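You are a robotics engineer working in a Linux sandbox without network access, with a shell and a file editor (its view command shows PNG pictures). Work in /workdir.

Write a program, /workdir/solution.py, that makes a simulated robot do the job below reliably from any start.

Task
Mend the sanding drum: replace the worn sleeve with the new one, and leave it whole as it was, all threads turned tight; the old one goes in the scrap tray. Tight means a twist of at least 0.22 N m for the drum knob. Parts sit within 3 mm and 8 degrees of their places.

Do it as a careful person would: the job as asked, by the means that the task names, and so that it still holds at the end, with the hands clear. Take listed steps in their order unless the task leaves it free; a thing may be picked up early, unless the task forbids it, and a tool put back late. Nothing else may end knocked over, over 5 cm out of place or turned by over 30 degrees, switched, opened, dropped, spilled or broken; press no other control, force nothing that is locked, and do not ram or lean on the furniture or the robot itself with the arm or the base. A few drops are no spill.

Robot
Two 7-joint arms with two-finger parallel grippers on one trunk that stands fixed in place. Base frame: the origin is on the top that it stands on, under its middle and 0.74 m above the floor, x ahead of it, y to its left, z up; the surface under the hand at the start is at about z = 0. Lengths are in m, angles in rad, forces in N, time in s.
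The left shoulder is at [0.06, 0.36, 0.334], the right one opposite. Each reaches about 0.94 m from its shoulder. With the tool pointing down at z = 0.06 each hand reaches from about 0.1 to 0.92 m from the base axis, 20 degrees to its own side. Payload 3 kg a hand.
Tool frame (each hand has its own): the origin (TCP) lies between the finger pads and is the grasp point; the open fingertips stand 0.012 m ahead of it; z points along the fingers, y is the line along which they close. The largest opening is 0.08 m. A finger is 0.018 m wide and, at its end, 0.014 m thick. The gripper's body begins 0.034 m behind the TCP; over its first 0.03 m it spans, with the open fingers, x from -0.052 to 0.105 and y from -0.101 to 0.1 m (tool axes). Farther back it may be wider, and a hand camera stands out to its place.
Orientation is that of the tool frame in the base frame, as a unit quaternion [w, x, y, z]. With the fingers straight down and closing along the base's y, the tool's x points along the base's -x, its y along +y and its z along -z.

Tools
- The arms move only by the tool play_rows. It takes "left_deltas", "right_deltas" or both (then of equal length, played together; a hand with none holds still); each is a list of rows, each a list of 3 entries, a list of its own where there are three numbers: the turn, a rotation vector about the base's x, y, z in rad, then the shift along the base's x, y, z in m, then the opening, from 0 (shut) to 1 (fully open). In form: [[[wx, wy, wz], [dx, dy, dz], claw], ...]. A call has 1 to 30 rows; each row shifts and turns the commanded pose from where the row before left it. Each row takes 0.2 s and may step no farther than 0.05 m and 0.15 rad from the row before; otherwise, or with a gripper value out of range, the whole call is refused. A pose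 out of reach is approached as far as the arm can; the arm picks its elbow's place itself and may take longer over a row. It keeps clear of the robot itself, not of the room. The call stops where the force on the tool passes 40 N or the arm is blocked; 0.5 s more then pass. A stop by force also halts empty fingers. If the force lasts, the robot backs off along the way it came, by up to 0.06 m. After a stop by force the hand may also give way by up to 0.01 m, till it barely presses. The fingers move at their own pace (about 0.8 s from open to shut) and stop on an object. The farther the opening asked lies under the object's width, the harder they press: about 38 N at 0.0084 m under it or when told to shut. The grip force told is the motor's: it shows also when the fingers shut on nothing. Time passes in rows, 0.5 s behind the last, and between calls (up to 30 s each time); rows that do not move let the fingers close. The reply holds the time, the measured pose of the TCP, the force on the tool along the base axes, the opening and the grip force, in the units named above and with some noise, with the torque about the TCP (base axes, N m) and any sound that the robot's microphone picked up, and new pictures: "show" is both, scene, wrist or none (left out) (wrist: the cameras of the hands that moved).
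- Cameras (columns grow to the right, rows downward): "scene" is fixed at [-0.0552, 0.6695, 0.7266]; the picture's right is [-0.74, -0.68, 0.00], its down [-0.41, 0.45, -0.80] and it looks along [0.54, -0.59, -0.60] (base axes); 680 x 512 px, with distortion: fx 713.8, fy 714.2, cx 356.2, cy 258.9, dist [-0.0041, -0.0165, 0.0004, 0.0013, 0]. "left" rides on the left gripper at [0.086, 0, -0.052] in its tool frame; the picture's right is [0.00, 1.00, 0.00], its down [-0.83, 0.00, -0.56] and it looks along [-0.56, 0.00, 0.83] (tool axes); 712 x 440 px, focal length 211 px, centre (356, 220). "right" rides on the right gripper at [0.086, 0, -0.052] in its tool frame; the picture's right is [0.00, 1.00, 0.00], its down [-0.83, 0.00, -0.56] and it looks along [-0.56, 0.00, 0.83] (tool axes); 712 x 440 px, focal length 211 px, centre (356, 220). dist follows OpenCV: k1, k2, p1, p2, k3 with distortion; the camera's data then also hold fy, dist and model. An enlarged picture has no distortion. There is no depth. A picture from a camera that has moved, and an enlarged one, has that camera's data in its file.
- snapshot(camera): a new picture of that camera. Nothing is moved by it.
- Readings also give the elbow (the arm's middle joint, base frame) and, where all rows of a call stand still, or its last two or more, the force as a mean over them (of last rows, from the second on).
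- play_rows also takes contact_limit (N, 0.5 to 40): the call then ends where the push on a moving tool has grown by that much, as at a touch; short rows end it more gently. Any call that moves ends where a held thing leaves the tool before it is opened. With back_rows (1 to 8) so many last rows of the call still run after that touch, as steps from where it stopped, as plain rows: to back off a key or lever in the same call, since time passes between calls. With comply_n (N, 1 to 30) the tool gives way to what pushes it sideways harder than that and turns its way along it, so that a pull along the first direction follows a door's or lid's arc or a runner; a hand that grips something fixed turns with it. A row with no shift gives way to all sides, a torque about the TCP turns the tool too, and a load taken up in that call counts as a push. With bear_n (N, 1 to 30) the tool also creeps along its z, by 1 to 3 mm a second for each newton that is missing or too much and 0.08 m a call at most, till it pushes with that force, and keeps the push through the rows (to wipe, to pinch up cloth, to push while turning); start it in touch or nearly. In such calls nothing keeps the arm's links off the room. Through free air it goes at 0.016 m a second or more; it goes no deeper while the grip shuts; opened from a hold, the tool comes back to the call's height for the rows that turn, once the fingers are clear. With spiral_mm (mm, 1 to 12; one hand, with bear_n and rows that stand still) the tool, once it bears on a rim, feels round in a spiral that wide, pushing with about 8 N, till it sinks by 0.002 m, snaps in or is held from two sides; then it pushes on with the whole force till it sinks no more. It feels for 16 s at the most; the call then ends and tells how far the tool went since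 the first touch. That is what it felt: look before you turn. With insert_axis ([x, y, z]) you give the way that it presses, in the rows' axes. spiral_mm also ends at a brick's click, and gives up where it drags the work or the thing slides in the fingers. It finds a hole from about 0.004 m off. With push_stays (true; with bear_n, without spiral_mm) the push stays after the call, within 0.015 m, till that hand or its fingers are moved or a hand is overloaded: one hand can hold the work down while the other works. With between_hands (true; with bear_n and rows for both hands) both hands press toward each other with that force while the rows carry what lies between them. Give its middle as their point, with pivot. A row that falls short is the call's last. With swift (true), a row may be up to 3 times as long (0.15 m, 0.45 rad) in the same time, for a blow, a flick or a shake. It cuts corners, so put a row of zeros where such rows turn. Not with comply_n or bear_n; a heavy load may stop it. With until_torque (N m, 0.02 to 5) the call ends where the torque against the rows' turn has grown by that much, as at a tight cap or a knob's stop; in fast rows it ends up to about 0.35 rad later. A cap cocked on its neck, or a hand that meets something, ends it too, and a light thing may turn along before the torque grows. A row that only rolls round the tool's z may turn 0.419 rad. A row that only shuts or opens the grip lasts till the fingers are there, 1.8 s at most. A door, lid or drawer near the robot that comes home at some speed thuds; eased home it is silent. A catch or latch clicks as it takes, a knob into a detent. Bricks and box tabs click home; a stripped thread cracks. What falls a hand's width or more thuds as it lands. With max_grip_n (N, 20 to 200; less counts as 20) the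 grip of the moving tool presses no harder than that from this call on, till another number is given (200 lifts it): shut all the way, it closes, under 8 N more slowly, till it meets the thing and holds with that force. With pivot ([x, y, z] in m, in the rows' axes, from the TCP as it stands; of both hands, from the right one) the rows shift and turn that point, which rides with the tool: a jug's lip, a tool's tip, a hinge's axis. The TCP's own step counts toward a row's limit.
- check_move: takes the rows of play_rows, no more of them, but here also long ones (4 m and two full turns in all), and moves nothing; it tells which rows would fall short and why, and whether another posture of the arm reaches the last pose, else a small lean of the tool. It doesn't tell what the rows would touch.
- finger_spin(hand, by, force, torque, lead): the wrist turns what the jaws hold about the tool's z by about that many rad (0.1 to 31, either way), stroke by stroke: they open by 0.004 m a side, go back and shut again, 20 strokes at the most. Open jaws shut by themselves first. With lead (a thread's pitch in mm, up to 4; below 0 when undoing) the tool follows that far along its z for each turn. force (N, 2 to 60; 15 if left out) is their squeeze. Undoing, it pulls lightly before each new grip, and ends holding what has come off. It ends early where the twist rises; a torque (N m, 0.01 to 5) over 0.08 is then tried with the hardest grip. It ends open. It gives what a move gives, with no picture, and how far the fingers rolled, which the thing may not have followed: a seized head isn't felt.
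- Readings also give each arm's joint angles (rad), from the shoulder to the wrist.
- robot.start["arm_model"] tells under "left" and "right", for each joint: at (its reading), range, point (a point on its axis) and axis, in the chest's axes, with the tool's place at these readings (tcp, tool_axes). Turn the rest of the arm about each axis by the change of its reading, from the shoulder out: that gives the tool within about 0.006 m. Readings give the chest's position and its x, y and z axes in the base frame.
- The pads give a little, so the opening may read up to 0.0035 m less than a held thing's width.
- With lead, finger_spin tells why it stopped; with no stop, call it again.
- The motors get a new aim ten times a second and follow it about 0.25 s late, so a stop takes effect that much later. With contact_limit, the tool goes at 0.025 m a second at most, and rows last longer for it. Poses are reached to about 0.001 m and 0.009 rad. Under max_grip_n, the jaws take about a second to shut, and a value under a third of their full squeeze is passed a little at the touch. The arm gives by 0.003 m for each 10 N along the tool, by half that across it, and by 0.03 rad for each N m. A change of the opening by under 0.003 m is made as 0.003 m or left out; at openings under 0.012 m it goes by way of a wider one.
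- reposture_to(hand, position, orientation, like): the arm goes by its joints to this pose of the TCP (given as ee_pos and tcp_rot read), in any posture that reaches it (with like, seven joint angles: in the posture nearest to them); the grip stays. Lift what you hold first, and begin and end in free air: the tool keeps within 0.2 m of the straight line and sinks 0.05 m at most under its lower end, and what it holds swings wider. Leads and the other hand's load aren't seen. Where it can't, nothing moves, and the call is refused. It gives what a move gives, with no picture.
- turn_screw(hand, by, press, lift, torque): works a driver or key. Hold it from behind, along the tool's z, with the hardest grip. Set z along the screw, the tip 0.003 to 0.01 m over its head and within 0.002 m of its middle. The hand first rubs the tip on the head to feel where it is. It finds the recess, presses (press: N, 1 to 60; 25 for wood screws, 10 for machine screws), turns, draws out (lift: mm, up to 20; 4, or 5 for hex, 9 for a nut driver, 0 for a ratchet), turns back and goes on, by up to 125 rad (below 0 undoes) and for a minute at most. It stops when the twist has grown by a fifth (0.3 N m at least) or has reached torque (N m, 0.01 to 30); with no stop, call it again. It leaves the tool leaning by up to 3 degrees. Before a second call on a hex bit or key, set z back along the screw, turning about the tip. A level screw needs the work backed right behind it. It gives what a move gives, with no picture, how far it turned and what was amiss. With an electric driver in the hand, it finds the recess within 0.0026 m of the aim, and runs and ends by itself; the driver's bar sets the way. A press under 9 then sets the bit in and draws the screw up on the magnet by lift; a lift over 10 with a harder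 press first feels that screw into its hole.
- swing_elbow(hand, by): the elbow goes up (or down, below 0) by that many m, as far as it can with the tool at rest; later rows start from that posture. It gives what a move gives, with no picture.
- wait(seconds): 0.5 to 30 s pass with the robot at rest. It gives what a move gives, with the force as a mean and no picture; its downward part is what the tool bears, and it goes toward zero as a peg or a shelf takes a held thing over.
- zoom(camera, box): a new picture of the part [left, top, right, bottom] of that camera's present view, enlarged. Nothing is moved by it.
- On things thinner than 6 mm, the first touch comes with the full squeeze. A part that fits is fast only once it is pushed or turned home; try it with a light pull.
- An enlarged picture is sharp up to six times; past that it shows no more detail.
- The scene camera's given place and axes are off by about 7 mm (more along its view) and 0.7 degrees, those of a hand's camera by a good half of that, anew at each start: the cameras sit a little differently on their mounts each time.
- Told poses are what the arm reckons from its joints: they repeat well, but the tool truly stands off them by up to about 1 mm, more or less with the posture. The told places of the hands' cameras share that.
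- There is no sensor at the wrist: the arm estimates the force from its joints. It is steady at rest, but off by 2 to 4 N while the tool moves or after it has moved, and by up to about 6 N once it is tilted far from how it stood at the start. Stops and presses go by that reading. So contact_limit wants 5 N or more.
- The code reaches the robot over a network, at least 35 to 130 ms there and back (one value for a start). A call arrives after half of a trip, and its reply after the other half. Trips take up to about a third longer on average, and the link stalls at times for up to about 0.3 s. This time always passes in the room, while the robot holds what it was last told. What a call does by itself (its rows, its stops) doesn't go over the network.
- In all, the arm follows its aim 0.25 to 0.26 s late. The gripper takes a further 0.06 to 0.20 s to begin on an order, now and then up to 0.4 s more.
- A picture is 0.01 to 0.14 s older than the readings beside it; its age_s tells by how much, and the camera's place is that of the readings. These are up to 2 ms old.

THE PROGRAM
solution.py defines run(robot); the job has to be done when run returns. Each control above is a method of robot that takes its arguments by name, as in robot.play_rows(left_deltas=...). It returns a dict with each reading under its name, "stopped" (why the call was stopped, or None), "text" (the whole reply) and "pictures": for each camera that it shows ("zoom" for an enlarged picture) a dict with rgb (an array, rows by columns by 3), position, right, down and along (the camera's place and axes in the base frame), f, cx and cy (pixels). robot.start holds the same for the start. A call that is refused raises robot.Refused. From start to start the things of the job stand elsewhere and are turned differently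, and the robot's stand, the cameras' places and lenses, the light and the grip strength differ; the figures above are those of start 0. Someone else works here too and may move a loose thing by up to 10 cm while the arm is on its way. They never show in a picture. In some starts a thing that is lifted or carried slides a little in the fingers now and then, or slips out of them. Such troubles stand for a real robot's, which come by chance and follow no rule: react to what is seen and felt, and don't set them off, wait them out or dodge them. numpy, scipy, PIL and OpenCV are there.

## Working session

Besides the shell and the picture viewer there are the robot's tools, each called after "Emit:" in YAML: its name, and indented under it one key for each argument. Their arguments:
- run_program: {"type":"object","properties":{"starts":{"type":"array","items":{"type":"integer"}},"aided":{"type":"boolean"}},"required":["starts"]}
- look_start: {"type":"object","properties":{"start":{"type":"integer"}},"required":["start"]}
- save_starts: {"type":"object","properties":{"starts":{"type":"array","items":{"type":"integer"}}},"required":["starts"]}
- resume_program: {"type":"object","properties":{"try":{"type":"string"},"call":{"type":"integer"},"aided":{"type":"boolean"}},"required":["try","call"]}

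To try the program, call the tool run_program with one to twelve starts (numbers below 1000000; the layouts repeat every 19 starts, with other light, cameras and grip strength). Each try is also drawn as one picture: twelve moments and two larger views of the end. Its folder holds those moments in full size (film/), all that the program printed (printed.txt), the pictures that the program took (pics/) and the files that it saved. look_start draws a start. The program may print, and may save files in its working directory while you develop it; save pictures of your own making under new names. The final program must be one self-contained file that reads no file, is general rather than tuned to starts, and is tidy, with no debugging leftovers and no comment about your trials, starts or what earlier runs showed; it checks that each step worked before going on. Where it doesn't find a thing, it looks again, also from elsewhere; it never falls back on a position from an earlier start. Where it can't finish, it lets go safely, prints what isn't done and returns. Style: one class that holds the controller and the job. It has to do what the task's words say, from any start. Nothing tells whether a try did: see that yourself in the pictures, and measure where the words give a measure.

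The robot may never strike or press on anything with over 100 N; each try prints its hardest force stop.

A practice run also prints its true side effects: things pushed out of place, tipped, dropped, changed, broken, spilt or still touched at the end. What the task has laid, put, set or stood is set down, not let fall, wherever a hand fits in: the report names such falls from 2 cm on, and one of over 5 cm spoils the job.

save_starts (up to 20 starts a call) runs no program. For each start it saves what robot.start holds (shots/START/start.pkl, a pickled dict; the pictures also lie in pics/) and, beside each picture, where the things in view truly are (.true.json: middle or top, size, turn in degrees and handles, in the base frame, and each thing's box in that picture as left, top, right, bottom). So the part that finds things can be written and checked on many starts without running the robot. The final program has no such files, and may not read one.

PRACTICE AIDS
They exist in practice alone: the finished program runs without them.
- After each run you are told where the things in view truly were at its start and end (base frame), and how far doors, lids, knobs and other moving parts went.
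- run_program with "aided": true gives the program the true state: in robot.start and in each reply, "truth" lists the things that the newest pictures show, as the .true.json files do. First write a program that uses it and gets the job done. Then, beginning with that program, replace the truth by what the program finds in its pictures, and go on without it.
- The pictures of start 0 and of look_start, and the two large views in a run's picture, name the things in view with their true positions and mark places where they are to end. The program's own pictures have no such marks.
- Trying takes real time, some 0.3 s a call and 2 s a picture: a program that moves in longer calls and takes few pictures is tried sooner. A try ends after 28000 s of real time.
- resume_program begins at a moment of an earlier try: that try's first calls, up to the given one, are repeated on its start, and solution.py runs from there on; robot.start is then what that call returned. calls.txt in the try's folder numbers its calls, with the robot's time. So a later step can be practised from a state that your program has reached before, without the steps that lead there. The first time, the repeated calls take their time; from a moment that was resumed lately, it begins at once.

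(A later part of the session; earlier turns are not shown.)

```bash
cd /workdir && sed -n 1,420p dev/main.py
```

```text
"""Mend a sanding drum: swap its worn sleeve for the new one and screw it together again.

Poses are 4x4 matrices in the base frame. A part's pose lies at its middle, with z along its axis.
"""
from functools import partial
from itertools import product
from types import SimpleNamespace

import cv2
import numpy as np
from scipy.optimize import least_squares
from scipy.spatial import cKDTree
from scipy.spatial.transform import Rotation

X, Y, Z = np.eye(3)
DOWN = np.diag([-1.0, 1.0, -1.0])
SIDE = {'left': 1, 'right': -1}
KNOB, DISC, WORN, NEW, SPINDLE = 'knob', 'clamp disc', 'worn sleeve', 'new sleeve', 'spindle'
LEAFLET, BASE, TRAY, BOARD = 'leaflet', 'drum base', 'scrap tray', 'spares board'
DRUM, TABLE = 'drum', 'table'

# prisms: (radius, depth of six lobes, low z, high z, radius of a ring on the end faces)
# seat: height of the middle on the drum; perches: (offset, height, tilt) at which it may get caught there
# grasp: z of the grasp point; squeeze: most grip force
# rests: (tilt at rest, greatest tilt from which it falls there); hue: least share of its own colour
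SLEEVE = dict(prisms=[(0.021, 0, -0.038, 0.038, 0.0193)], seat=0.09, grasp=0.031, squeeze=20,
              perches=[(0, 0.163, 0), (0.01, 0.159, 0.25), (0.022, 0.154, 0.55)], rests=[(0, 0.2), (np.pi / 2, np.pi)])
PARTS = {
    KNOB: SimpleNamespace(prisms=[(0.0171, 0.0028, 0.0045, 0.0185, 0.007), (0.009, 0, -0.0185, 0.0045, 0.004)],
                          seat=0.1545, perches=[(0, 0.1685, 0)], grasp=0.0115, squeeze=200, hue=0.3,
                          rests=[(0, 0.12), (1.25, 1.85), (np.pi, np.pi)]),
    DISC: SimpleNamespace(prisms=[(0.0217, 0, -0.004, 0.004, 0.0048)], seat=0.132, grasp=0.0092, squeeze=200, hue=0.45,
                          perches=[(0, 0.149, 0), (0.008, 0.148, 0.5), (0.012, 0.148, 1), (0.016, 0.149, 1.55)],
                          rests=[(0, 0.9), (np.pi / 2, np.pi / 2)]),
    WORN: SimpleNamespace(hue=0.33, **SLEEVE),
    NEW: SimpleNamespace(hue=0.05, **SLEEVE),
    SPINDLE: SimpleNamespace(prisms=[(0.004, 0, 0.025, 0.0495, 0.003), (0.019, 0, -0.048, 0.025, 0.0173)],
                             seat=0.1, perches=[], hue=0.4, rests=[]),
}
# Length, width and height; of the leaflet, the strip along its foot.
FIXTURES = {LEAFLET: (0.45, 0.04, 0), BASE: (0.17, 0.11, 0.012), TRAY: (0.15, 0.12, 0.035), BOARD: (0.16, 0.16, 0.009)}
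TRAY_FLOOR = 0.004
STUD_TOP = 0.15
PITCH_MM = 1.25
TIGHT = 0.35        # twist given to the knob, N m
OPENING = 0.058     # between the open fingers
HOVER = 0.06        # height over a grasp from which the part is looked at
CRUISE = 0.12       # least height of the TCP on its way
HEADROOM = 0.28     # greatest height of the TCP
BARRED = 100        # cost of a pose that can't be taken
ROUNDS = 16         # most goes at one step of the job
MAYBE, LIKELY, FOUND, SURE = 0.5, 0.6, 0.65, 0.7    # shares of a part's outline that show
SCALE = 4000        # pixels per metre in a close-up
CELL = 0.004        # cell size of the map of the table


def first(entry):
    return entry[0]


def unit(vector):
    return vector / np.maximum(np.linalg.norm(vector, axis=-1, keepdims=True), 1e-12)


def wrap(angle):
    return (angle + np.pi) % (2 * np.pi) - np.pi


def turn(vector):
    return Rotation.from_rotvec(vector).as_matrix()


def angles(rotation):
    return Rotation.from_matrix(rotation).as_rotvec()


def frame(position, rotation=np.eye(3)):
    pose = np.zeros(np.broadcast_shapes(np.shape(position)[:-1], rotation.shape[:-2]) + (4, 4))
    pose[..., :3, :3], pose[..., :3, 3], pose[..., 3, 3] = rotation, position, 1
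    return pose


def apply(pose, points):
    """Points moved by the pose; with several poses, by each of them."""
    if np.ndim(points) == 1:
        return pose[..., :3, :3] @ points + pose[..., :3, 3]
    return points @ np.swapaxes(pose[..., :3, :3], -1, -2) + pose[..., None, :3, 3]


def raised(pose, height):
    return frame(Z * height) @ pose


def tilt(pose):
    return np.arccos(np.clip(pose[..., 2, 2], -1, 1))


def yaw(tool):
    return np.arctan2(-tool[..., 0, 1], tool[..., 1, 1])


def righting(axis):
    """The shortest turn that takes the axis to the vertical."""
    return turn(unit(np.cross(axis, Z) + 1e-9 * X) * np.arccos(np.clip(axis[2], -1, 1)))


def headings(count, start=0.0):
    return turn(np.outer(start + np.arange(count) * 2 * np.pi / count, Z))


def attitudes(turns, leans):
    """Tool orientations: pointing down, leant about its y by each lean, then turned by each turn."""
    return (turns[:, None] @ turn(np.outer(leans, Y)) @ DOWN).reshape(-1, 3, 3)


def grid(xs, ys, zs):
    return np.array(list(product(xs, ys, zs)), float)


def balls(points, radius):
    return np.c_[points, np.full(len(points), radius)]


MAP = np.stack(np.meshgrid(np.arange(-0.1, 0.76, CELL), np.arange(-0.7, 0.7, CELL), 0, indexing='ij'), -1)[:, :, 0]
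# The open hand as balls in the tool frame: fingertips, which may graze, fingers, body, camera, collar and wrist.
HAND = np.vstack([
    balls(grid((-0.009, 0.009), (-0.043, -0.029, 0.029, 0.043), [0.012]), -0.002),
    balls(grid((-0.009, 0.009), (-0.045, -0.03, 0.03, 0.045), (0, -0.012)), 0.001),
    balls(grid((-0.009, 0.009), (-0.056, 0.056), [-0.024]), 0.001),
    balls(grid(np.linspace(-0.052, 0.035, 4), np.linspace(-0.1, 0.1, 9), (-0.034, -0.07, -0.105)), 0.002),
    balls(grid((0.07, 0.105), (-0.04, 0, 0.04), (-0.034, -0.08)), 0.002),
    balls(grid([0], (-0.065, 0.065), [-0.135]), 0.032),
    balls(grid([0], [0], (-0.14, -0.2, -0.25)), 0.055),
])


class DrumMender:
    """Controller and job. A step that goes wrong raises RuntimeError and is taken up again."""

    def __init__(self, robot):
        self.robot = robot
        self.now = dict(robot.start)
        self.arms = robot.start['arm_model']
        self.random = np.random.default_rng(0)
        self.hand = 'right'
        self.claw = {hand: 1.0 for hand in SIDE}
        self.camera = {hand: self.as_view(robot.start['pictures'][hand], np.linalg.inv(self.tool(hand)))
                       for hand in SIDE}
        self.mount = {hand: np.eye(4) for hand in SIDE}     # correction of each camera's place
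        self.wood = {}                                      # colour of the table in each camera
        self.fixtures = {}
        self.parts = {}                                     # poses of the parts that lie at a known place
        self.held = None
        self.hold = None                                    # pose of the held part in the tool frame
        self.setbacks = 0
        self.failed = {hand: [] for hand in SIDE}           # tool poses that went wrong in this step

    # ------------------------------------------------------------------ readings and arm model

    def call(self, control, **arguments):
        reply = getattr(self.robot, control)(**arguments)
        self.now.update(reply)
        return reply

    def tool(self, hand=None):
        hand = hand or self.hand
        rotation = Rotation.from_quat(np.roll(self.now[hand + '_tcp_rot'], -1)).as_matrix()
        return frame(self.now[hand + '_ee_pos'], rotation)

    def width(self):
        return self.now[self.hand + '_grip_width']

    def shoulder(self, hand):
        return np.add(self.arms[hand]['point'][0], self.now['chest position'])[:2]

    def chain(self, hand, joints):
        """Joint points, joint axes and tool pose for each row of joint angles."""
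        arm = self.arms[hand]
        pose = frame(np.tile(self.now['chest position'], (len(joints), 1)))
        points, axes = [], []
        for point, axis, angle in zip(np.array(arm['point']), unit(np.array(arm['axis'])), (joints - arm['at']).T):
            points.append(apply(pose, point))
            axes.append(pose[:, :3, :3] @ axis)
            rotation = turn(np.outer(angle, axis))
            pose = pose @ frame(point - rotation @ point, rotation)
        return np.stack(points, 1), np.stack(axes, 1), pose @ frame(arm['tcp'], np.transpose(arm['tool_axes']))

    def solve(self, hand, tools, joints=None):
        """Joint angles for the tool poses, elbow up and upper arm unrolled, and whether each is reached."""
        low, high = np.transpose(self.arms[hand]['range'])
        if joints is None:
            bearing = np.angle((apply(tools, -0.2 * Z)[:, :2] - self.shoulder(hand)) @ [1, 1j])
            middle = (low[6] + high[6]) / 2
            joints = np.tile([0, -0.2, 0, 2.3, 0, 1.0, 0], (len(tools), 1))
            joints[:, 0] = -SIDE[hand] * bearing
            joints[:, 6] = middle + wrap(SIDE[hand] * (yaw(tools) - bearing) - middle)
        for _ in range(16):
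            points, axes, at = self.chain(hand, joints)
            miss = np.c_[tools[:, :3, 3] - at[:, :3, 3],
                         0.3 * angles(tools[:, :3, :3] @ np.swapaxes(at[:, :3, :3], 1, 2))]
            slope = np.dstack([np.cross(axes, at[:, None, :3, 3] - points), 0.3 * axes])
            slope[:, 2] = 0
            damped = np.swapaxes(slope, 1, 2) @ slope + 1e-4 * np.eye(6)
            step = (slope @ np.linalg.solve(damped, miss[..., None]))[..., 0]
            joints = np.clip(joints + step / np.maximum(1, np.abs(step).max(1, keepdims=True) / 0.4), low, high)
        return joints, np.linalg.norm(miss, axis=1) < 0.002

    # ------------------------------------------------------------------ room to move

    def leaflet_face(self):
        """Frame at the middle of the leaflet's foot: y out of its face, z up along it."""
        return self.fixtures[LEAFLET] @ frame(Y * FIXTURES[LEAFLET][1] / 2, turn(X * np.pi / 6))

    def obstacles(self, hand):
        """Blocks and cylinders, as (pose, half sizes, whether round)."""
        other = 'left' if hand == 'right' else 'right'
        found = [(frame([*self.shoulder(side), 0]), (0.112, 0.112, 0.42), True) for side in SIDE]
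        found += [(np.eye(4), (0.07, 0.07, 0.11), True), (np.eye(4), (0.045, 0.045, 1), True),
                  (frame([*self.shoulder(other), 0.5]), (0.155, 0.155, 0.24), True)]
        if hand == self.hand:       # else the other hand makes way first
            found.append((frame(apply(self.tool(other), -0.14 * Z)), (0.13, 0.13, 0.16), True))
        for name, pose in self.fixtures.items():
            length, width, height = FIXTURES[name]
            if name == LEAFLET:
                found.append((self.leaflet_face() @ frame([0, -0.1, 0.153]), (length / 2, 0.1, 0.153), False))
                found.append((frame(X * (pose[0, 3] + 1.18)), (1, 2, 2), False))
            elif name == TRAY:
                for side in (-0.5, 0.5):
                    found.append((pose @ frame(X * side * length), (0.004, width / 2, height), False))
                    found.append((pose @ frame(Y * side * width), (length / 2, 0.004, height), False))
            else:
                found.append((pose, (length / 2, width / 2, height), False))
        for name, pose in self.parts.items():
            for radius, lobe, low, high, _ in PARTS[name].prisms:
                half = (radius + lobe, radius + lobe, (high - low) / 2)
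                found.append((pose @ frame(Z * (low + high) / 2), half, True))
        return found

    def gaps(self, hand, points):
        """Distances of the points from each obstacle, along a new first axis."""
        gaps = []
        for pose, half, is_round in self.obstacles(hand):
            x, y, z = np.moveaxis(np.abs(apply(np.linalg.inv(pose), points)), -1, 0)
            if is_round:
                x, y = np.hypot(x, y), 0 * y
            over = np.stack([x - half[0], y - half[1], z - half[2]])
            gaps.append(np.linalg.norm(np.maximum(over, 0), axis=0) + np.minimum(over.max(axis=0), 0))
        return np.array(gaps)

    @staticmethod
    def rims(name):
        """Points round the edges of the part, in its own frame."""
        return np.vstack([headings(24)[:, :, 0] * (radius + lobe / 2) + Z * z
                          for radius, lobe, low, high, _ in PARTS[name].prisms for z in (low, high)])

    def size(self, name):
        return np.linalg.norm(self.rims(name), axis=1).max()

    def foot(self, name, pose):
        """How far the part reaches below its middle."""
        return -np.min(self.rims(name) @ pose[2, :3])

    def rate(self, hand, tools, seeds=None, laden=False, margin=0.1):
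        """Cost of each tool pose, by how near it comes to obstacles and joint limits; and its joint angles."""
        joints, reached = self.solve(hand, tools, seeds)
        low, high = np.transpose(self.arms[hand]['range'])
        slack = np.min([*(joints - low).T, *(high - joints).T, joints[:, 3] - 0.35], axis=0)
        fair = reached & (slack > margin) & (tools[:, 2, 3] < HEADROOM + 0.001)
        costs = np.full(len(tools), 10.0 * BARRED)
        if fair.any():
            body = np.vstack([HAND, balls(apply(self.hold, self.rims(self.held)[::2]), 0.002)]) if laden else HAND
            links, axes, _ = self.chain(hand, joints[fair])
            elbow, wrist = links[:, 3], links[:, 5]
            forearm = np.stack([wrist - 0.06 * SIDE[hand] * axes[:, 5], wrist, 0.7 * wrist + 0.3 * elbow], 1)
            points = np.hstack([apply(tools[fair], body[:, :3]), forearm])
            gaps = np.vstack([self.gaps(hand, points), points[None, ..., 2]]) - np.r_[body[:, 3], 0.05, 0.065, 0.065]
            gaps = gaps.min(axis=2)
            nearness = np.exp(-np.maximum(gaps, 0) / 0.01).sum(axis=0) + np.exp(-np.maximum(slack[fair], 0) / 0.2)
            costs[fair] = 2 * nearness + 12 * np.clip(0.35 - joints[fair, 5], 0, 0.4) + BARRED * (gaps.min(axis=0) < 0)
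        for pose in self.failed[hand]:
            near = np.linalg.norm(tools[:, :2, 3] - pose[:2, 3], axis=1) < 0.05
            costs += 5 * (near & (np.sum(tools[:, :3, :3] * pose[:3, :3], axis=(1, 2)) > 2.8))
        return costs, joints

    def rate_descent(self, hand, tools, height):
        """Like rate, for poses that are entered from that height above."""
        costs, joints = self.rate(hand, tools)
        for share in (0.5, 1):
            fair = costs < BARRED
            if fair.any():
                higher = self.rate(hand, raised(tools[fair], share * height), joints[fair])[0]
                costs[fair] = np.maximum(costs[fair], higher)
        costs += 1.5 * (np.pi - tilt(tools)) ** 2 + 4 * np.abs(tools[:, 2, 1])
        return costs + self.whim(0.4, len(tools)), joints

    def whim(self, amount, count=None):
        """Random cost that grows with each setback, so that what failed is tried another way."""
        return self.random.uniform(0, amount * self.setbacks, count)

    # ------------------------------------------------------------------ moving

    def play(self, rows, **options):
        """Play (turn, shift) rows with the working hand; tells whether they were stopped."""
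        rows = [[list(map(float, spin)), list(map(float, shift)), self.claw[self.hand]] for spin, shift in rows]
        return self.after_move(self.call('play_rows', **{self.hand + '_deltas': rows}, **options))

    def after_move(self, reply):
        stopped = reply['stopped'] or ''
        if self.held and (self.width() < 0.012 or 'left the tool' in stopped):
            name, self.held = self.held, None
            self.grip(OPENING)
            raise RuntimeError(f'the {name} slipped out of the fingers')
        return bool(stopped)

    def move(self, goal, touch=None):
        """Go straight to the pose. With touch (N) it stops at that push, and tells whether it did."""
        start = self.tool()
        spin, shift = angles(goal[:3, :3] @ start[:3, :3].T), goal[:3, 3] - start[:3, 3]
        count = int(max(np.linalg.norm(shift) / (0.004 if touch else 0.02), np.linalg.norm(spin) / 0.1))
        count = min(count + 1, 30)
        stopped = self.play([(spin / count, shift / count)] * count, **({'contact_limit': touch} if touch else {}))
        if stopped and not touch:
            raise self.failure(goal, 'the hand met something on its way')
        if not stopped and np.linalg.norm(self.tool()[:3, 3] - goal[:3, 3]) > 0.008:
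            raise self.failure(goal, 'the hand did not get where it was sent')
        return stopped

    def failure(self, pose, reason):
        self.failed[self.hand].append(pose)
        return RuntimeError(reason)

    def settle(self, goal, touch=None):
        """Like move, but corrects what the arm falls short."""
        for _ in range(5):
            miss = np.linalg.inv(goal) @ self.tool()
            if np.linalg.norm(miss[:3, 3]) < 0.0007 and np.linalg.norm(angles(miss[:3, :3])) < 0.01:
                break
            if self.move(goal, touch):
                return True
        return False

    def grip(self, opening, **options):
        self.claw[self.hand] = opening / 0.08
        self.play([(0 * Z, 0 * Z)] * 2, **options)

    def sweep(self, goal, share):
        """Level track, tool orientations and joint angles toward the goal, the wrist well out from the shoulder."""
        hand = self.hand
        joints = (1 - share) * self.now[hand + '_joint angles'] + share * self.solve(hand, goal[None])[0]
        rotations = self.chain(hand, joints)[2][:, :3, :3]
        rotations[-1] = goal[:3, :3]
        here, there = (apply(pose, -0.2 * Z)[:2] - self.shoulder(hand) for pose in (self.tool(), goal))
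        wrist = here + share * (there - here)
        reach = np.linalg.norm(wrist, axis=1, keepdims=True)
        wrist *= np.maximum(1, min(0.35, *reach[[0, -1], 0]) / reach)
        return self.shoulder(hand) + wrist + 0.2 * rotations[:, :2, 2], rotations, joints

    def route(self, goal):
        """Poses and joint angles of the best clear way to over the goal, bowed out or in if need be."""
        share = np.linspace(0, 1, 41)[:, None]
        track, rotations, seeds = self.sweep(goal, share)
        for bow in (0, 0.05, -0.05, 0.1):
            options = []
            for least in np.linspace(CRUISE, HEADROOM, 7):
                heights = np.linspace(*np.clip([self.tool()[2, 3], goal[2, 3]], least, HEADROOM), len(track))
                path = frame(np.c_[track, heights] + X * bow * np.sin(np.pi * share), rotations)
                costs, joints = self.rate(self.hand, path, seeds, laden=bool(self.held), margin=-1)
                cramped = np.argmin(costs[:10] >= BARRED)       # a cramped start is left at the greatest height
                price = 40 - 50 * least if cramped else (8 if self.held else 2) * least
                options.append((costs[cramped:].max() + price + self.whim(0.2), path, joints))
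            cost, path, joints = min(options, key=first)
            if cost < BARRED:
                return path, joints
        raise self.failure(goal, 'there is no clear way')

    def rise(self, height):
        """Go straight up by the height, or as far as the arm can without swinging its elbow round."""
        steps = raised(self.tool(), np.linspace(0, height, 12)[:, None])
        reached = self.solve(self.hand, steps, np.tile(self.now[self.hand + '_joint angles'], (len(steps), 1)))[1]
        if abs(height) > 0.003:
            self.move(steps[max(0, np.argmin([*reached, False]) - 1)])

    def travel(self, goal):
        """Go up as far as clears everything, across and down."""
        path, joints = self.route(goal)
        self.rise(path[0, 2, 3] - self.tool()[2, 3])
        length = np.linalg.norm(np.diff(path[:, :3, 3], axis=0), axis=1).sum()
        change = np.abs(joints[-1] - joints[0])
        if length < 0.12 and change[2] < 0.15 and change.max() < 0.5:
            if goal[2, 3] < path[-1, 2, 3] - 0.003:
                self.move(path[-1])
        else:
            count = int(max(length / 0.16, change[2] / 0.25, change[4] / 0.6)) + 1
            for leg in np.array_split(np.arange(1, len(path)), count):
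                self.follow(path[leg], joints[leg[-1]])
        self.move(goal)

    def follow(self, path, joints):
        """Go by the joints to the end of the path or, where that is refused, along it."""
        orientation = np.roll(Rotation.from_matrix(path[-1, :3, :3]).as_quat(), 1)
        try:
            reply = self.call('reposture_to', hand=self.hand, position=path[-1, :3, 3].tolist(),
                              orientation=orientation.tolist(), like=joints.tolist())
        except self.robot.Refused:
            for pose in path[::-5][::-1]:
                self.move(pose)
        else:
            if self.after_move(reply):
                raise self.failure(path[-1], 'the arm was stopped on its way')

    def go_to_best(self, tools, prices):
        costs = self.rate(self.hand, tools, laden=bool(self.held))[0] + prices + self.whim(0.2, len(tools))
        if costs.min() >= BARRED:
            raise RuntimeError('the hand has no room there')
        self.travel(tools[costs.argmin()])

    def go_look(self, target, offset, heading=None):
        """Go where the target lies at that offset in the tool frame, turned to the heading if there is room."""
        heading = yaw(self.tool()) if heading is None else heading
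        rotations = attitudes(headings(24, heading), np.arange(-0.6, 0.61, 0.2))
```

```bash
cd /workdir && sed -n 420,800p dev/main.py
```

```text
        rotations = attitudes(headings(24, heading), np.arange(-0.6, 0.61, 0.2))
        tools = frame(target - rotations @ offset, rotations)
        self.go_to_best(tools, 4 * (np.pi - tilt(tools)) + 0.6 * np.abs(wrap(yaw(tools) - heading)))

    def rest(self):
        """Take the working hand out to its own side."""
        x, y = self.shoulder(self.hand)
        self.go_to_best(frame([x + 0.19, y + 0.28 * SIDE[self.hand], 0.26], attitudes(headings(12), [0])), 0)

    def use(self, hand):
        if hand != self.hand:
            self.rest()
            self.hand = hand

    # ------------------------------------------------------------------ pictures

    @staticmethod
    def as_view(picture, shift):
        """A picture with the place and projection matrix of its camera, moved by shift."""
        f = picture['f']
        lens = np.array([[f, 0, picture['cx'] - 0.5], [0, f, picture['cy'] - 0.5], [0, 0, 1]])
        axes = np.array([picture['right'], picture['down'], picture['along']])
        return SimpleNamespace(rgb=np.asarray(picture['rgb'], np.float32), lens=lens @ axes @ shift[:3, :3].T,
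                               eye=apply(shift, np.array(picture['position'])))

    def picture(self, box=None):
        """A new view from the working hand's camera: the whole, or the box enlarged."""
        if box is None:
            picture = self.call('snapshot', camera=self.hand)['pictures'][self.hand]
        else:
            picture = self.call('zoom', camera=self.hand, box=box)['pictures']['zoom']
        return self.as_view(picture, self.tool() @ self.mount[self.hand] @ np.linalg.inv(self.tool()))

    @staticmethod
    def project(view, points):
        rays = (points - view.eye) @ view.lens.T
        return rays[..., :2] / np.maximum(rays[..., 2:], 1e-3)

    @staticmethod
    def tint(rgb, blur=0.7, floor=8):
        """Log ratios of red and of blue to green, and log brightness."""
        red, green, blue = np.moveaxis(np.log(cv2.GaussianBlur(rgb, (0, 0), blur) + floor), -1, 0)
        return np.stack([red - green, blue - green, green], -1)

    def coloured(self, name, view):
        """Which pixels have the thing's colour, judged against the wood of the table."""
        red, blue, light = np.moveaxis(self.tint(view.rgb) - self.wood[self.hand], -1, 0)
        green, slate = (red < -0.42) & (blue < 0.15), (red < -0.27) & (blue > 0.33) & (light < 0.3)
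        grey = (red < -0.06) & (blue > 0.12) & ~green & ~slate
        orange = (red > 0.2) & (red + 0.6 * blue < 0.33) | (blue < -0.2) & (light > 0)     # yellower in full light
        return {KNOB: orange, DISC: grey & (light > -0.55), WORN: (np.abs(red) < 0.14) & (np.abs(blue) < 0.25),
                NEW: red + 0.6 * blue > 0.33, SPINDLE: light < -0.5, LEAFLET: grey | orange,
                BASE: grey & (light < 0.1), TRAY: green, BOARD: slate}[name]

    def close_up(self, target, radius):
        """Zoom in on a ball round the target; None if that is out of the picture."""
        camera, middle = self.camera[self.hand], apply(np.linalg.inv(self.tool()), target)
        size = camera.rgb.shape[1::-1]
        spot = self.project(camera, middle)
        if np.any(spot < 15) or np.any(spot + 15 > size):
            return None
        rim = self.project(camera, middle + radius * headings(12)[:, 0] @ righting(unit(middle - camera.eye)))
        box = np.clip([rim.min(axis=0) - 4, rim.max(axis=0) + 4], 0, size)
        return self.face(self.picture(box.astype(int).ravel().tolist()), target, radius)

    def face(self, view, target, radius):
        """Warp a view to look straight at the target, and index its edges by place and direction."""
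        along = unit(target - view.eye)
        right = unit(np.cross(view.lens[1], along))
        f, half = SCALE * np.linalg.norm(target - view.eye), int(radius * SCALE)
        lens = np.array([[f, 0, half], [0, f, half], [0, 0, 1]]) @ [right, np.cross(along, right), along]
        rgb = cv2.warpPerspective(view.rgb, lens @ np.linalg.inv(view.lens), (2 * half, 2 * half),
                                  borderMode=cv2.BORDER_REPLICATE)
        tint = self.tint(rgb, blur=1.2, floor=25)
        du, dv = (cv2.Sobel(tint, cv2.CV_32F, i, 1 - i) * [150, 150, 200] for i in (1, 0))
        v, u = np.nonzero(cv2.Canny(du.astype(np.int16), dv.astype(np.int16), 10, 20, L2gradient=True))
        course = 8 * np.exp(1j * np.angle(-np.sum((du[v, u] + 1j * dv[v, u]) ** 2, axis=1)))
        edges = np.vstack([np.c_[u, v, course.real, course.imag], [-99, -99, 0, 0]])
        return SimpleNamespace(rgb=rgb, lens=lens, eye=view.eye, edges=cKDTree(edges))

    @staticmethod
    def outline(name, eye):
        """Points and directions of the part's edges that show from the eye, all in the part's frame."""
        angle = np.linspace(0, 2 * np.pi, 120, endpoint=False)
        outward = np.c_[np.cos(angle), np.sin(angle), 0 * angle]
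        pieces = []
        for radius, lobe, low, high, ring in PARTS[name].prisms:
            wall = outward * (radius + lobe * np.cos(6 * angle))[:, None]
            along = unit(np.roll(wall, -1, 0) - np.roll(wall, 1, 0))
            front = np.sum(np.cross(along, Z) * (eye - wall), axis=1) > 0
            for z, shows in ((high, eye[2] > high), (low, eye[2] < low)):
                pieces.append(np.c_[wall + Z * z, along][front | shows][::1 + int(0.02 / radius)])
                if shows:
                    pieces.append(np.c_[outward * ring + Z * z, np.cross(Z, outward)][::1 + int(0.03 / ring)])
            for point in wall[front != np.roll(front, 1)]:
                pieces += [np.r_[point + Z * z, Z][None] for z in np.arange(low + 0.001, high, 0.002)]
        points, tangents = np.hsplit(np.vstack(pieces), 2)
        rays = points[:, None] + unit(eye - points)[:, None] * np.arange(0.001, 0.08, 0.002)[:, None]
        distance, bearing = np.hypot(rays[..., 0], rays[..., 1]), np.arctan2(rays[..., 1], rays[..., 0])
        hidden = np.zeros(len(points), bool)
        for radius, lobe, low, high, _ in PARTS[name].prisms:
            inside = distance < radius + lobe * np.cos(6 * bearing) - 0.0003
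            hidden |= np.any(inside & (rays[..., 2] > low) & (rays[..., 2] < high), axis=1)
        return points[~hidden], tangents[~hidden]

    def fit(self, view, name, guess, shift, lean):
        """Score (0 to 1) and pose, near the guess, at which the part's outline lies best on the view's edges."""
        spread = np.r_[shift, shift, min(shift, 0.004), lean, lean, 0.3 * (name == KNOB)]

        def posed(steps):
            steps = steps * spread
            rotations = guess[:3, :3] @ turn(steps[:, 3:] * (X + Y)) @ turn(steps[:, 3:] * Z)
            return frame(guess[:3, 3] + steps[:, :3], rotations)

        def pixels(steps, points):
            return self.project(view, apply(posed(steps), points))

        def visible(steps):
            return self.outline(name, apply(np.linalg.inv(posed(steps)[0]), view.eye))

        def match(steps, points, tangents, reach):
            at = pixels(steps, points)
            along = unit(pixels(steps, points + 1e-4 * tangents) - at) @ [1, 1j]
            key = np.dstack([at, 8 * (along ** 2).real, 8 * (along ** 2).imag])
            gap, index = view.edges.query(key, distance_upper_bound=3 * reach)
            normal = np.dstack([-along.imag, along.real])
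            miss = np.sum((view.edges.data[index % view.edges.n, :2] - at) * normal, axis=2)
            return np.exp(-0.5 * (gap / reach) ** 2), miss, normal

        def best(steps, weight, count):
            return steps[np.argsort(0.004 * np.sum(steps ** 2, axis=1) - weight.mean(axis=1))[:count]]

        steps = self.random.normal(size=(1500, 6)) * np.linspace(0, 1.3, 1500)[:, None]
        points, tangents = visible(steps[:1])
        few = 1 + len(points) // 50
        steps = best(steps, match(steps, points[::few], tangents[::few], 7)[0], 30)
        for reach, count in zip((10, 7, 7, 5, 4, 3, 3, 2.5, 2.5, 2.5), (30, 30, 20, 12, 8, 4, 2, 1, 1, 1)):
            weight, miss, normal = match(steps, points, tangents, reach)
            at = pixels(steps, points)
            slope = np.dstack([np.sum((pixels(steps + nudge, points) - at) * normal, axis=2) / 0.01
                               for nudge in 0.01 * np.eye(6)])
            weighted = np.swapaxes(slope * weight[..., None], 1, 2)
            pull = weighted @ miss[..., None] - 10 * steps[..., None]
            steps = steps + np.linalg.solve(weighted @ slope + 10 * np.eye(6), pull)[..., 0]
            steps = best(steps, match(steps, points, tangents, reach)[0], count)
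            if count <= 4:
                points, tangents = visible(steps[:1])
        area = np.zeros(view.rgb.shape[:2], np.uint8)
        cv2.fillConvexPoly(area, cv2.convexHull(pixels(steps, points)[0].astype(np.int32)), 1)
        own_colour = np.sum(self.coloured(name, view) * area) > PARTS[name].hue * area.sum()
        tracked_tube = name in (WORN, NEW) and (name == self.held or name in self.parts)    # may be seen end on
        return match(steps, points, tangents, 2.5)[0].mean() * (own_colour or tracked_tube), posed(steps)[0]

    def best_fit(self, name, guesses, shift, lean):
        """Zoom in on where the part is guessed to be; score and pose of the best fit there."""
        view = self.close_up(guesses[0][:3, 3], self.size(name) + 0.004 + 3 * shift)
        if view is None:
            return 0, None
        fits = [self.fit(view, name, guess, shift, lean) for guess in guesses]
        for wider in (1, 2):
            score, pose = max(fits, key=first)
            if score < SURE:
                fits.append(self.fit(view, name, pose if wider == 1 else guesses[0], 0.004 * wider, 0.1))
        return max(fits, key=first)

    def sight(self, name, guess, shift=0.004, lean=0.05, least=LIKELY):
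        """The part's pose near the guess, or None if it isn't there."""
        score, pose = self.best_fit(name, [guess], shift, lean)
        return pose if score > least else None

    # ------------------------------------------------------------------ the map of the table

    def on_map(self, view, image, height):
        """The image as it falls on a level plane; NaN where the view doesn't reach."""
        u, v = np.moveaxis(self.project(view, MAP + Z * height).astype(np.float32), -1, 0)
        return cv2.remap(image.astype(np.float32), u, v, cv2.INTER_NEAREST, borderValue=(np.nan,) * 3)

    def printed(self, view):
        """Map cells at which the view shows the leaflet, whose pictures are not the things themselves."""
        if LEAFLET not in self.fixtures:
            return np.zeros(MAP.shape[:2], bool)
        to_face = np.linalg.inv(self.leaflet_face())
        eye, cells = apply(to_face, view.eye), apply(to_face, MAP)
        hit = eye + (cells - eye) * eye[1] / np.maximum(eye[1] - cells[..., 1:2], 1e-6)
        return (cells[..., 1] < 0) & (np.abs(hit[..., 0]) < 0.225) & (hit[..., 2] < 0.32)

    @staticmethod
    def contrast(marks, length, width, heading, band=0.016, open_back=False):
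        """For each map cell: how much fuller of marks a rectangle's border is there than the band round it."""
        count = int((np.hypot(length, width) / 2 + band) / CELL)
        span = np.arange(-count, count + 1) * CELL
        x, y = np.meshgrid(span, span, indexing='ij')
        local = (x + 1j * y) * np.exp(-1j * heading)
        along, across = np.abs(local.real) - length / 2, np.abs(local.imag) - width / 2
        out = np.maximum(along, across)
        border, ring = (out <= 0) & (out > -1.5 * band), (out > 0) & (out <= band)
        ends, sides = ring & (along > across), ring & (along <= across) & ~(open_back & (local.imag < 0))
        kernel = border / border.sum() - (ends / ends.sum() + sides / sides.sum()) / 2
        return cv2.filter2D(marks, -1, kernel, borderType=cv2.BORDER_REPLICATE)

    def map_fixtures(self, views, names=FIXTURES):
        """Note where each fixture is that the views show well; tells which ones those were."""
        seen = []
        for name in names:
            length, width, height = FIXTURES[name]
            layers = np.array([self.on_map(view, self.coloured(name, view), 0.75 * height) for view in views])
            if name != LEAFLET:
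                layers[[self.printed(view) for view in views] & np.isfinite(layers)] = 0
            marks = (np.nansum(layers, axis=0) + 0.005) / (np.isfinite(layers).sum(axis=0) + 0.01)
            near = np.linalg.norm(MAP - self.fixtures[name][:3, 3], axis=2) < 0.16 if name in self.fixtures else 1
            found = []
            for heading in np.radians(np.arange(60, 121, 3) if name == LEAFLET else np.arange(0, 180, 5)):
                score = self.contrast(marks, length, width, heading, open_back=name == LEAFLET) * near
                cell = np.unravel_index(score.argmax(), score.shape)
                found.append((score[cell], frame(MAP[cell], turn(Z * heading))))
            score, pose = max(found, key=first)
            if score > (0.6 if name in self.fixtures else 0.4):
                self.fixtures[name] = pose
                seen.append(name)
        return seen

    def blobs(self, name, view):
        """The likeliest places of a loose part in the view."""
        marks = self.coloured(name, view).astype(np.float32)
        if name == WORN:
            light = self.tint(view.rgb, blur=0.5)[..., 2].copy()
            rough = cv2.blur(np.abs(light - cv2.medianBlur(light, 5)), (5, 5))
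            marks *= np.clip(rough / 0.04, 0, 1) ** 2
        marks = np.nan_to_num(self.on_map(view, marks, 0.02)) * ~self.printed(view)
        score = self.contrast(marks, 0.04, 0.04, 0, band=0.03)
        weights = marks / np.linalg.norm(MAP - view.eye, axis=2) ** 3 + 1e-9
        for _ in range(3):
            if score.max() < 0.15:
                return
            point = MAP[np.unravel_index(score.argmax(), score.shape)]
            for _ in range(3):
                near = np.linalg.norm(MAP - point, axis=2) < 1.6 * self.size(name)
                point = np.average(MAP[near], axis=0, weights=weights[near])
                score[near] = 0
            yield point + Z * 0.02

    def fit_on_table(self, name, eye, point, lies):
        """Best fit of a part that lies at one of these tilts where the line of sight through the point comes down."""
        guesses = []
        for lie in lies:
            for rotation in headings(10 if np.sin(lie) > 0.1 else 1) @ turn(Y * lie):
                height = self.foot(name, rotation) + 0.004
                guesses.append(frame(eye + (point - eye) * (height - eye[2]) / (point[2] - eye[2]), rotation))
        return self.best_fit(name, guesses, 0.008, 0.15)

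    # ------------------------------------------------------------------ finding parts

    @staticmethod
    def on_drum(pose):
        return pose[2, 3] > 0.075

    def seated(self, name):
        return abs(self.parts[name][2, 3] - PARTS[name].seat) < 0.01

    def note(self, name, pose):
        """Remember where a part is. What sits on the drum moves together."""
        if name != KNOB and pose[2, 2] < -0.5:
            pose = pose @ frame(0 * Z, DOWN)
        if tilt(pose) < 0.07:
            pose = frame(pose[:3, 3], righting(pose[:3, 2]) @ pose[:3, :3])
        self.parts[name] = raised(pose, max(0, self.foot(name, pose) - pose[2, 3]))
        if self.on_drum(pose) and tilt(pose) < 0.07:
            self.parts.setdefault(SPINDLE, frame(Z * PARTS[SPINDLE].seat))
            for other in filter(self.on_drum, self.parts.values()):
                other[:2, 3] = pose[:2, 3]

    def see(self, name):
        """Look at a part where it is thought to be, and return its pose."""
        pose = self.sight(name, self.parts[name])
        if pose is None:
            error = self.failure(self.tool(), f'the {name} was not where it was expected')
            self.search(name)
            raise error
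        self.note(name, pose)
        return self.parts[name]

    def search_drum(self, name, heading):
        """Look whether the part sits on the drum, home or perched higher up, wherever that now stands."""
        if any(self.seated(other) and PARTS[other].seat >= PARTS[name].seat for other in self.parts.keys() - {SPINDLE}):
            return None
        self.go_look(self.fixtures[BASE][:3, 3], [0.02, 0, 0.27], heading)
        self.map_fixtures([self.picture()], [BASE])
        base, offset = self.fixtures[BASE], [0.06 if self.held else 0.02, 0, 0.1]
        self.go_look(base[:3, 3] + Z * STUD_TOP, offset, heading)
        home = [raised(base, PARTS[name].seat + lift) for lift in (0, 0.007)]
        perched = [base @ frame(0 * Z, way) @ frame([aside, 0, height], turn(Y * lean))
                   for aside, height, lean in PARTS[name].perches for way in headings(10 if lean else 1)]
        fits = [self.best_fit(name, guesses, 0.008, 0.1) for guesses in (home, perched) if guesses]
        score, pose = max(fits, key=first)
        if score < FOUND:
            return None
        if tilt(pose) < 0.1:
            return pose
        # A leaning outline can match other edges by chance, so a second view must agree.
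        self.go_look(base[:3, 3] + Z * STUD_TOP, offset, yaw(self.tool()) + 1.5 * self.random.choice([-1, 1]))
        return self.sight(name, pose, 0.005, 0.1, least=FOUND)

    def search_table(self, name, target, heading):
        """Look whether the part lies anywhere in view from over the target; a second view must agree."""
        self.go_look(np.array([*target, 0]), [-0.03, 0, 0.26], heading)
        view, heading = self.picture(), yaw(self.tool())
        self.map_fixtures([view], [BASE, TRAY, BOARD])
        points, rests = list(self.blobs(name, view)), [lie for lie, _ in PARTS[name].rests]
        fits = [self.fit_on_table(name, view.eye, point, rests) for point in points]
        if all(score < SURE for score, _ in fits):
            propped = np.arange(0.4, rests[-1] - 0.2, 0.4)
            fits = [max(fit, self.fit_on_table(name, view.eye, point, propped), key=first)
                    for fit, point in zip(fits, points) if fit[0]]
        for score, pose in sorted(fits, key=first, reverse=True):
            if score > MAYBE and self.off_spindle(pose) > 0.03:
                self.go_look(pose[:3, 3], [0, 0, 0.19], heading + 1.5 * self.random.choice([-1, 1]))
                pose = self.sight(name, pose, 0.005, 0.1, least=FOUND)
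                if pose is not None and pose[2, 3] - self.foot(name, pose) < 0.025:
                    return pose
        return None

    def drum_axis(self):
        """The point of the table under the spindle."""
        return self.parts.get(SPINDLE, self.fixtures[BASE])[:3, 3] * (X + Y)

    def off_spindle(self, pose):
        return np.linalg.norm((pose[:3, 3] - self.drum_axis())[:2])

    def search(self, name):
        """Look for a part from one place after another, beginning near the hand."""
        away = int(self.off_spindle(self.parts.pop(name, self.tool())) > 0.04)
        here, drum = self.tool()[:2, 3], self.fixtures[BASE][:2, 3]
        looks = [partial(self.search_drum, name, heading) for heading in (0, 1.3, -1.3)]
        if PARTS[name].rests:
            places = [(here, 0), (here, 1.5), (here, -1.5), (drum + [0.1, 0.3], 0.5), (drum + [0.1, -0.3], -0.5),
                      (drum - [0.15, 0], 2.2), (drum - [0.15, 0], -2.2)]
            table = [partial(self.search_table, name, *place) for place in places]
            looks = table[:away] + looks[:1] + table[away:3] + looks[1:] + table[3:]
        for look in looks:
            try:
                pose = look()
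            except (RuntimeError, self.robot.Refused):
                continue
            if pose is not None:
                return self.note(name, pose)
        raise RuntimeError(f'the {name} is nowhere to be seen')

    def calibrate(self):
        """Find how the working hand's camera truly sits, from the bearings of the mounted knob."""
        hand, face = self.hand, Z * PARTS[KNOB].prisms[0][3]
        top = np.r_[self.parts[KNOB][:2, 3], PARTS[KNOB].seat] + face
        bearing = np.angle((top[:2] - self.shoulder(hand)) @ [1, 1j])
        self.mount[hand] = np.eye(4)
        to_tool, seen = [], []
        for heading, offset in ((-1.3, (0.08, 0, 0.09)), (-1.3, (0, 0, 0.045)), (0, (0.05, 0.07, 0.08)),
                                (0, (0.08, 0, 0.05)), (1.3, (0.05, -0.07, 0.08)), (1.3, (0, 0, 0.045))):
            self.go_look(top, offset, bearing + heading)
            pose = self.sight(KNOB, self.parts[KNOB], shift=0.006)
            if pose is None:
                raise RuntimeError('the knob went out of sight')
            to_tool.append(np.linalg.inv(self.tool()))
            seen.append(apply(to_tool[-1] @ pose, face))
        to_tool, seen, eye = np.array(to_tool), np.array(seen), self.camera[hand].eye

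        def mount(values):
            return frame(eye + values[:3], turn(values[3:6])) @ frame(-eye)

        def misses(values):
            rays = unit(seen - eye) @ mount(values)[:3, :3].T
            aside = np.cross(rays, apply(to_tool, top + np.r_[values[6:], 0]) - eye - values[:3])
            return np.r_[aside.ravel() / 0.0002, values[:3] / 0.005, values[3:6] / 0.008]

        result = least_squares(misses, np.zeros(8), x_scale=0.001)
        if np.abs(result.fun).max() > 6:
            raise RuntimeError('the views of the knob do not agree')
        self.mount[hand] = mount(result.x)
        self.see(KNOB)

    # ------------------------------------------------------------------ planning

    def grasps(self, name, leans):
```

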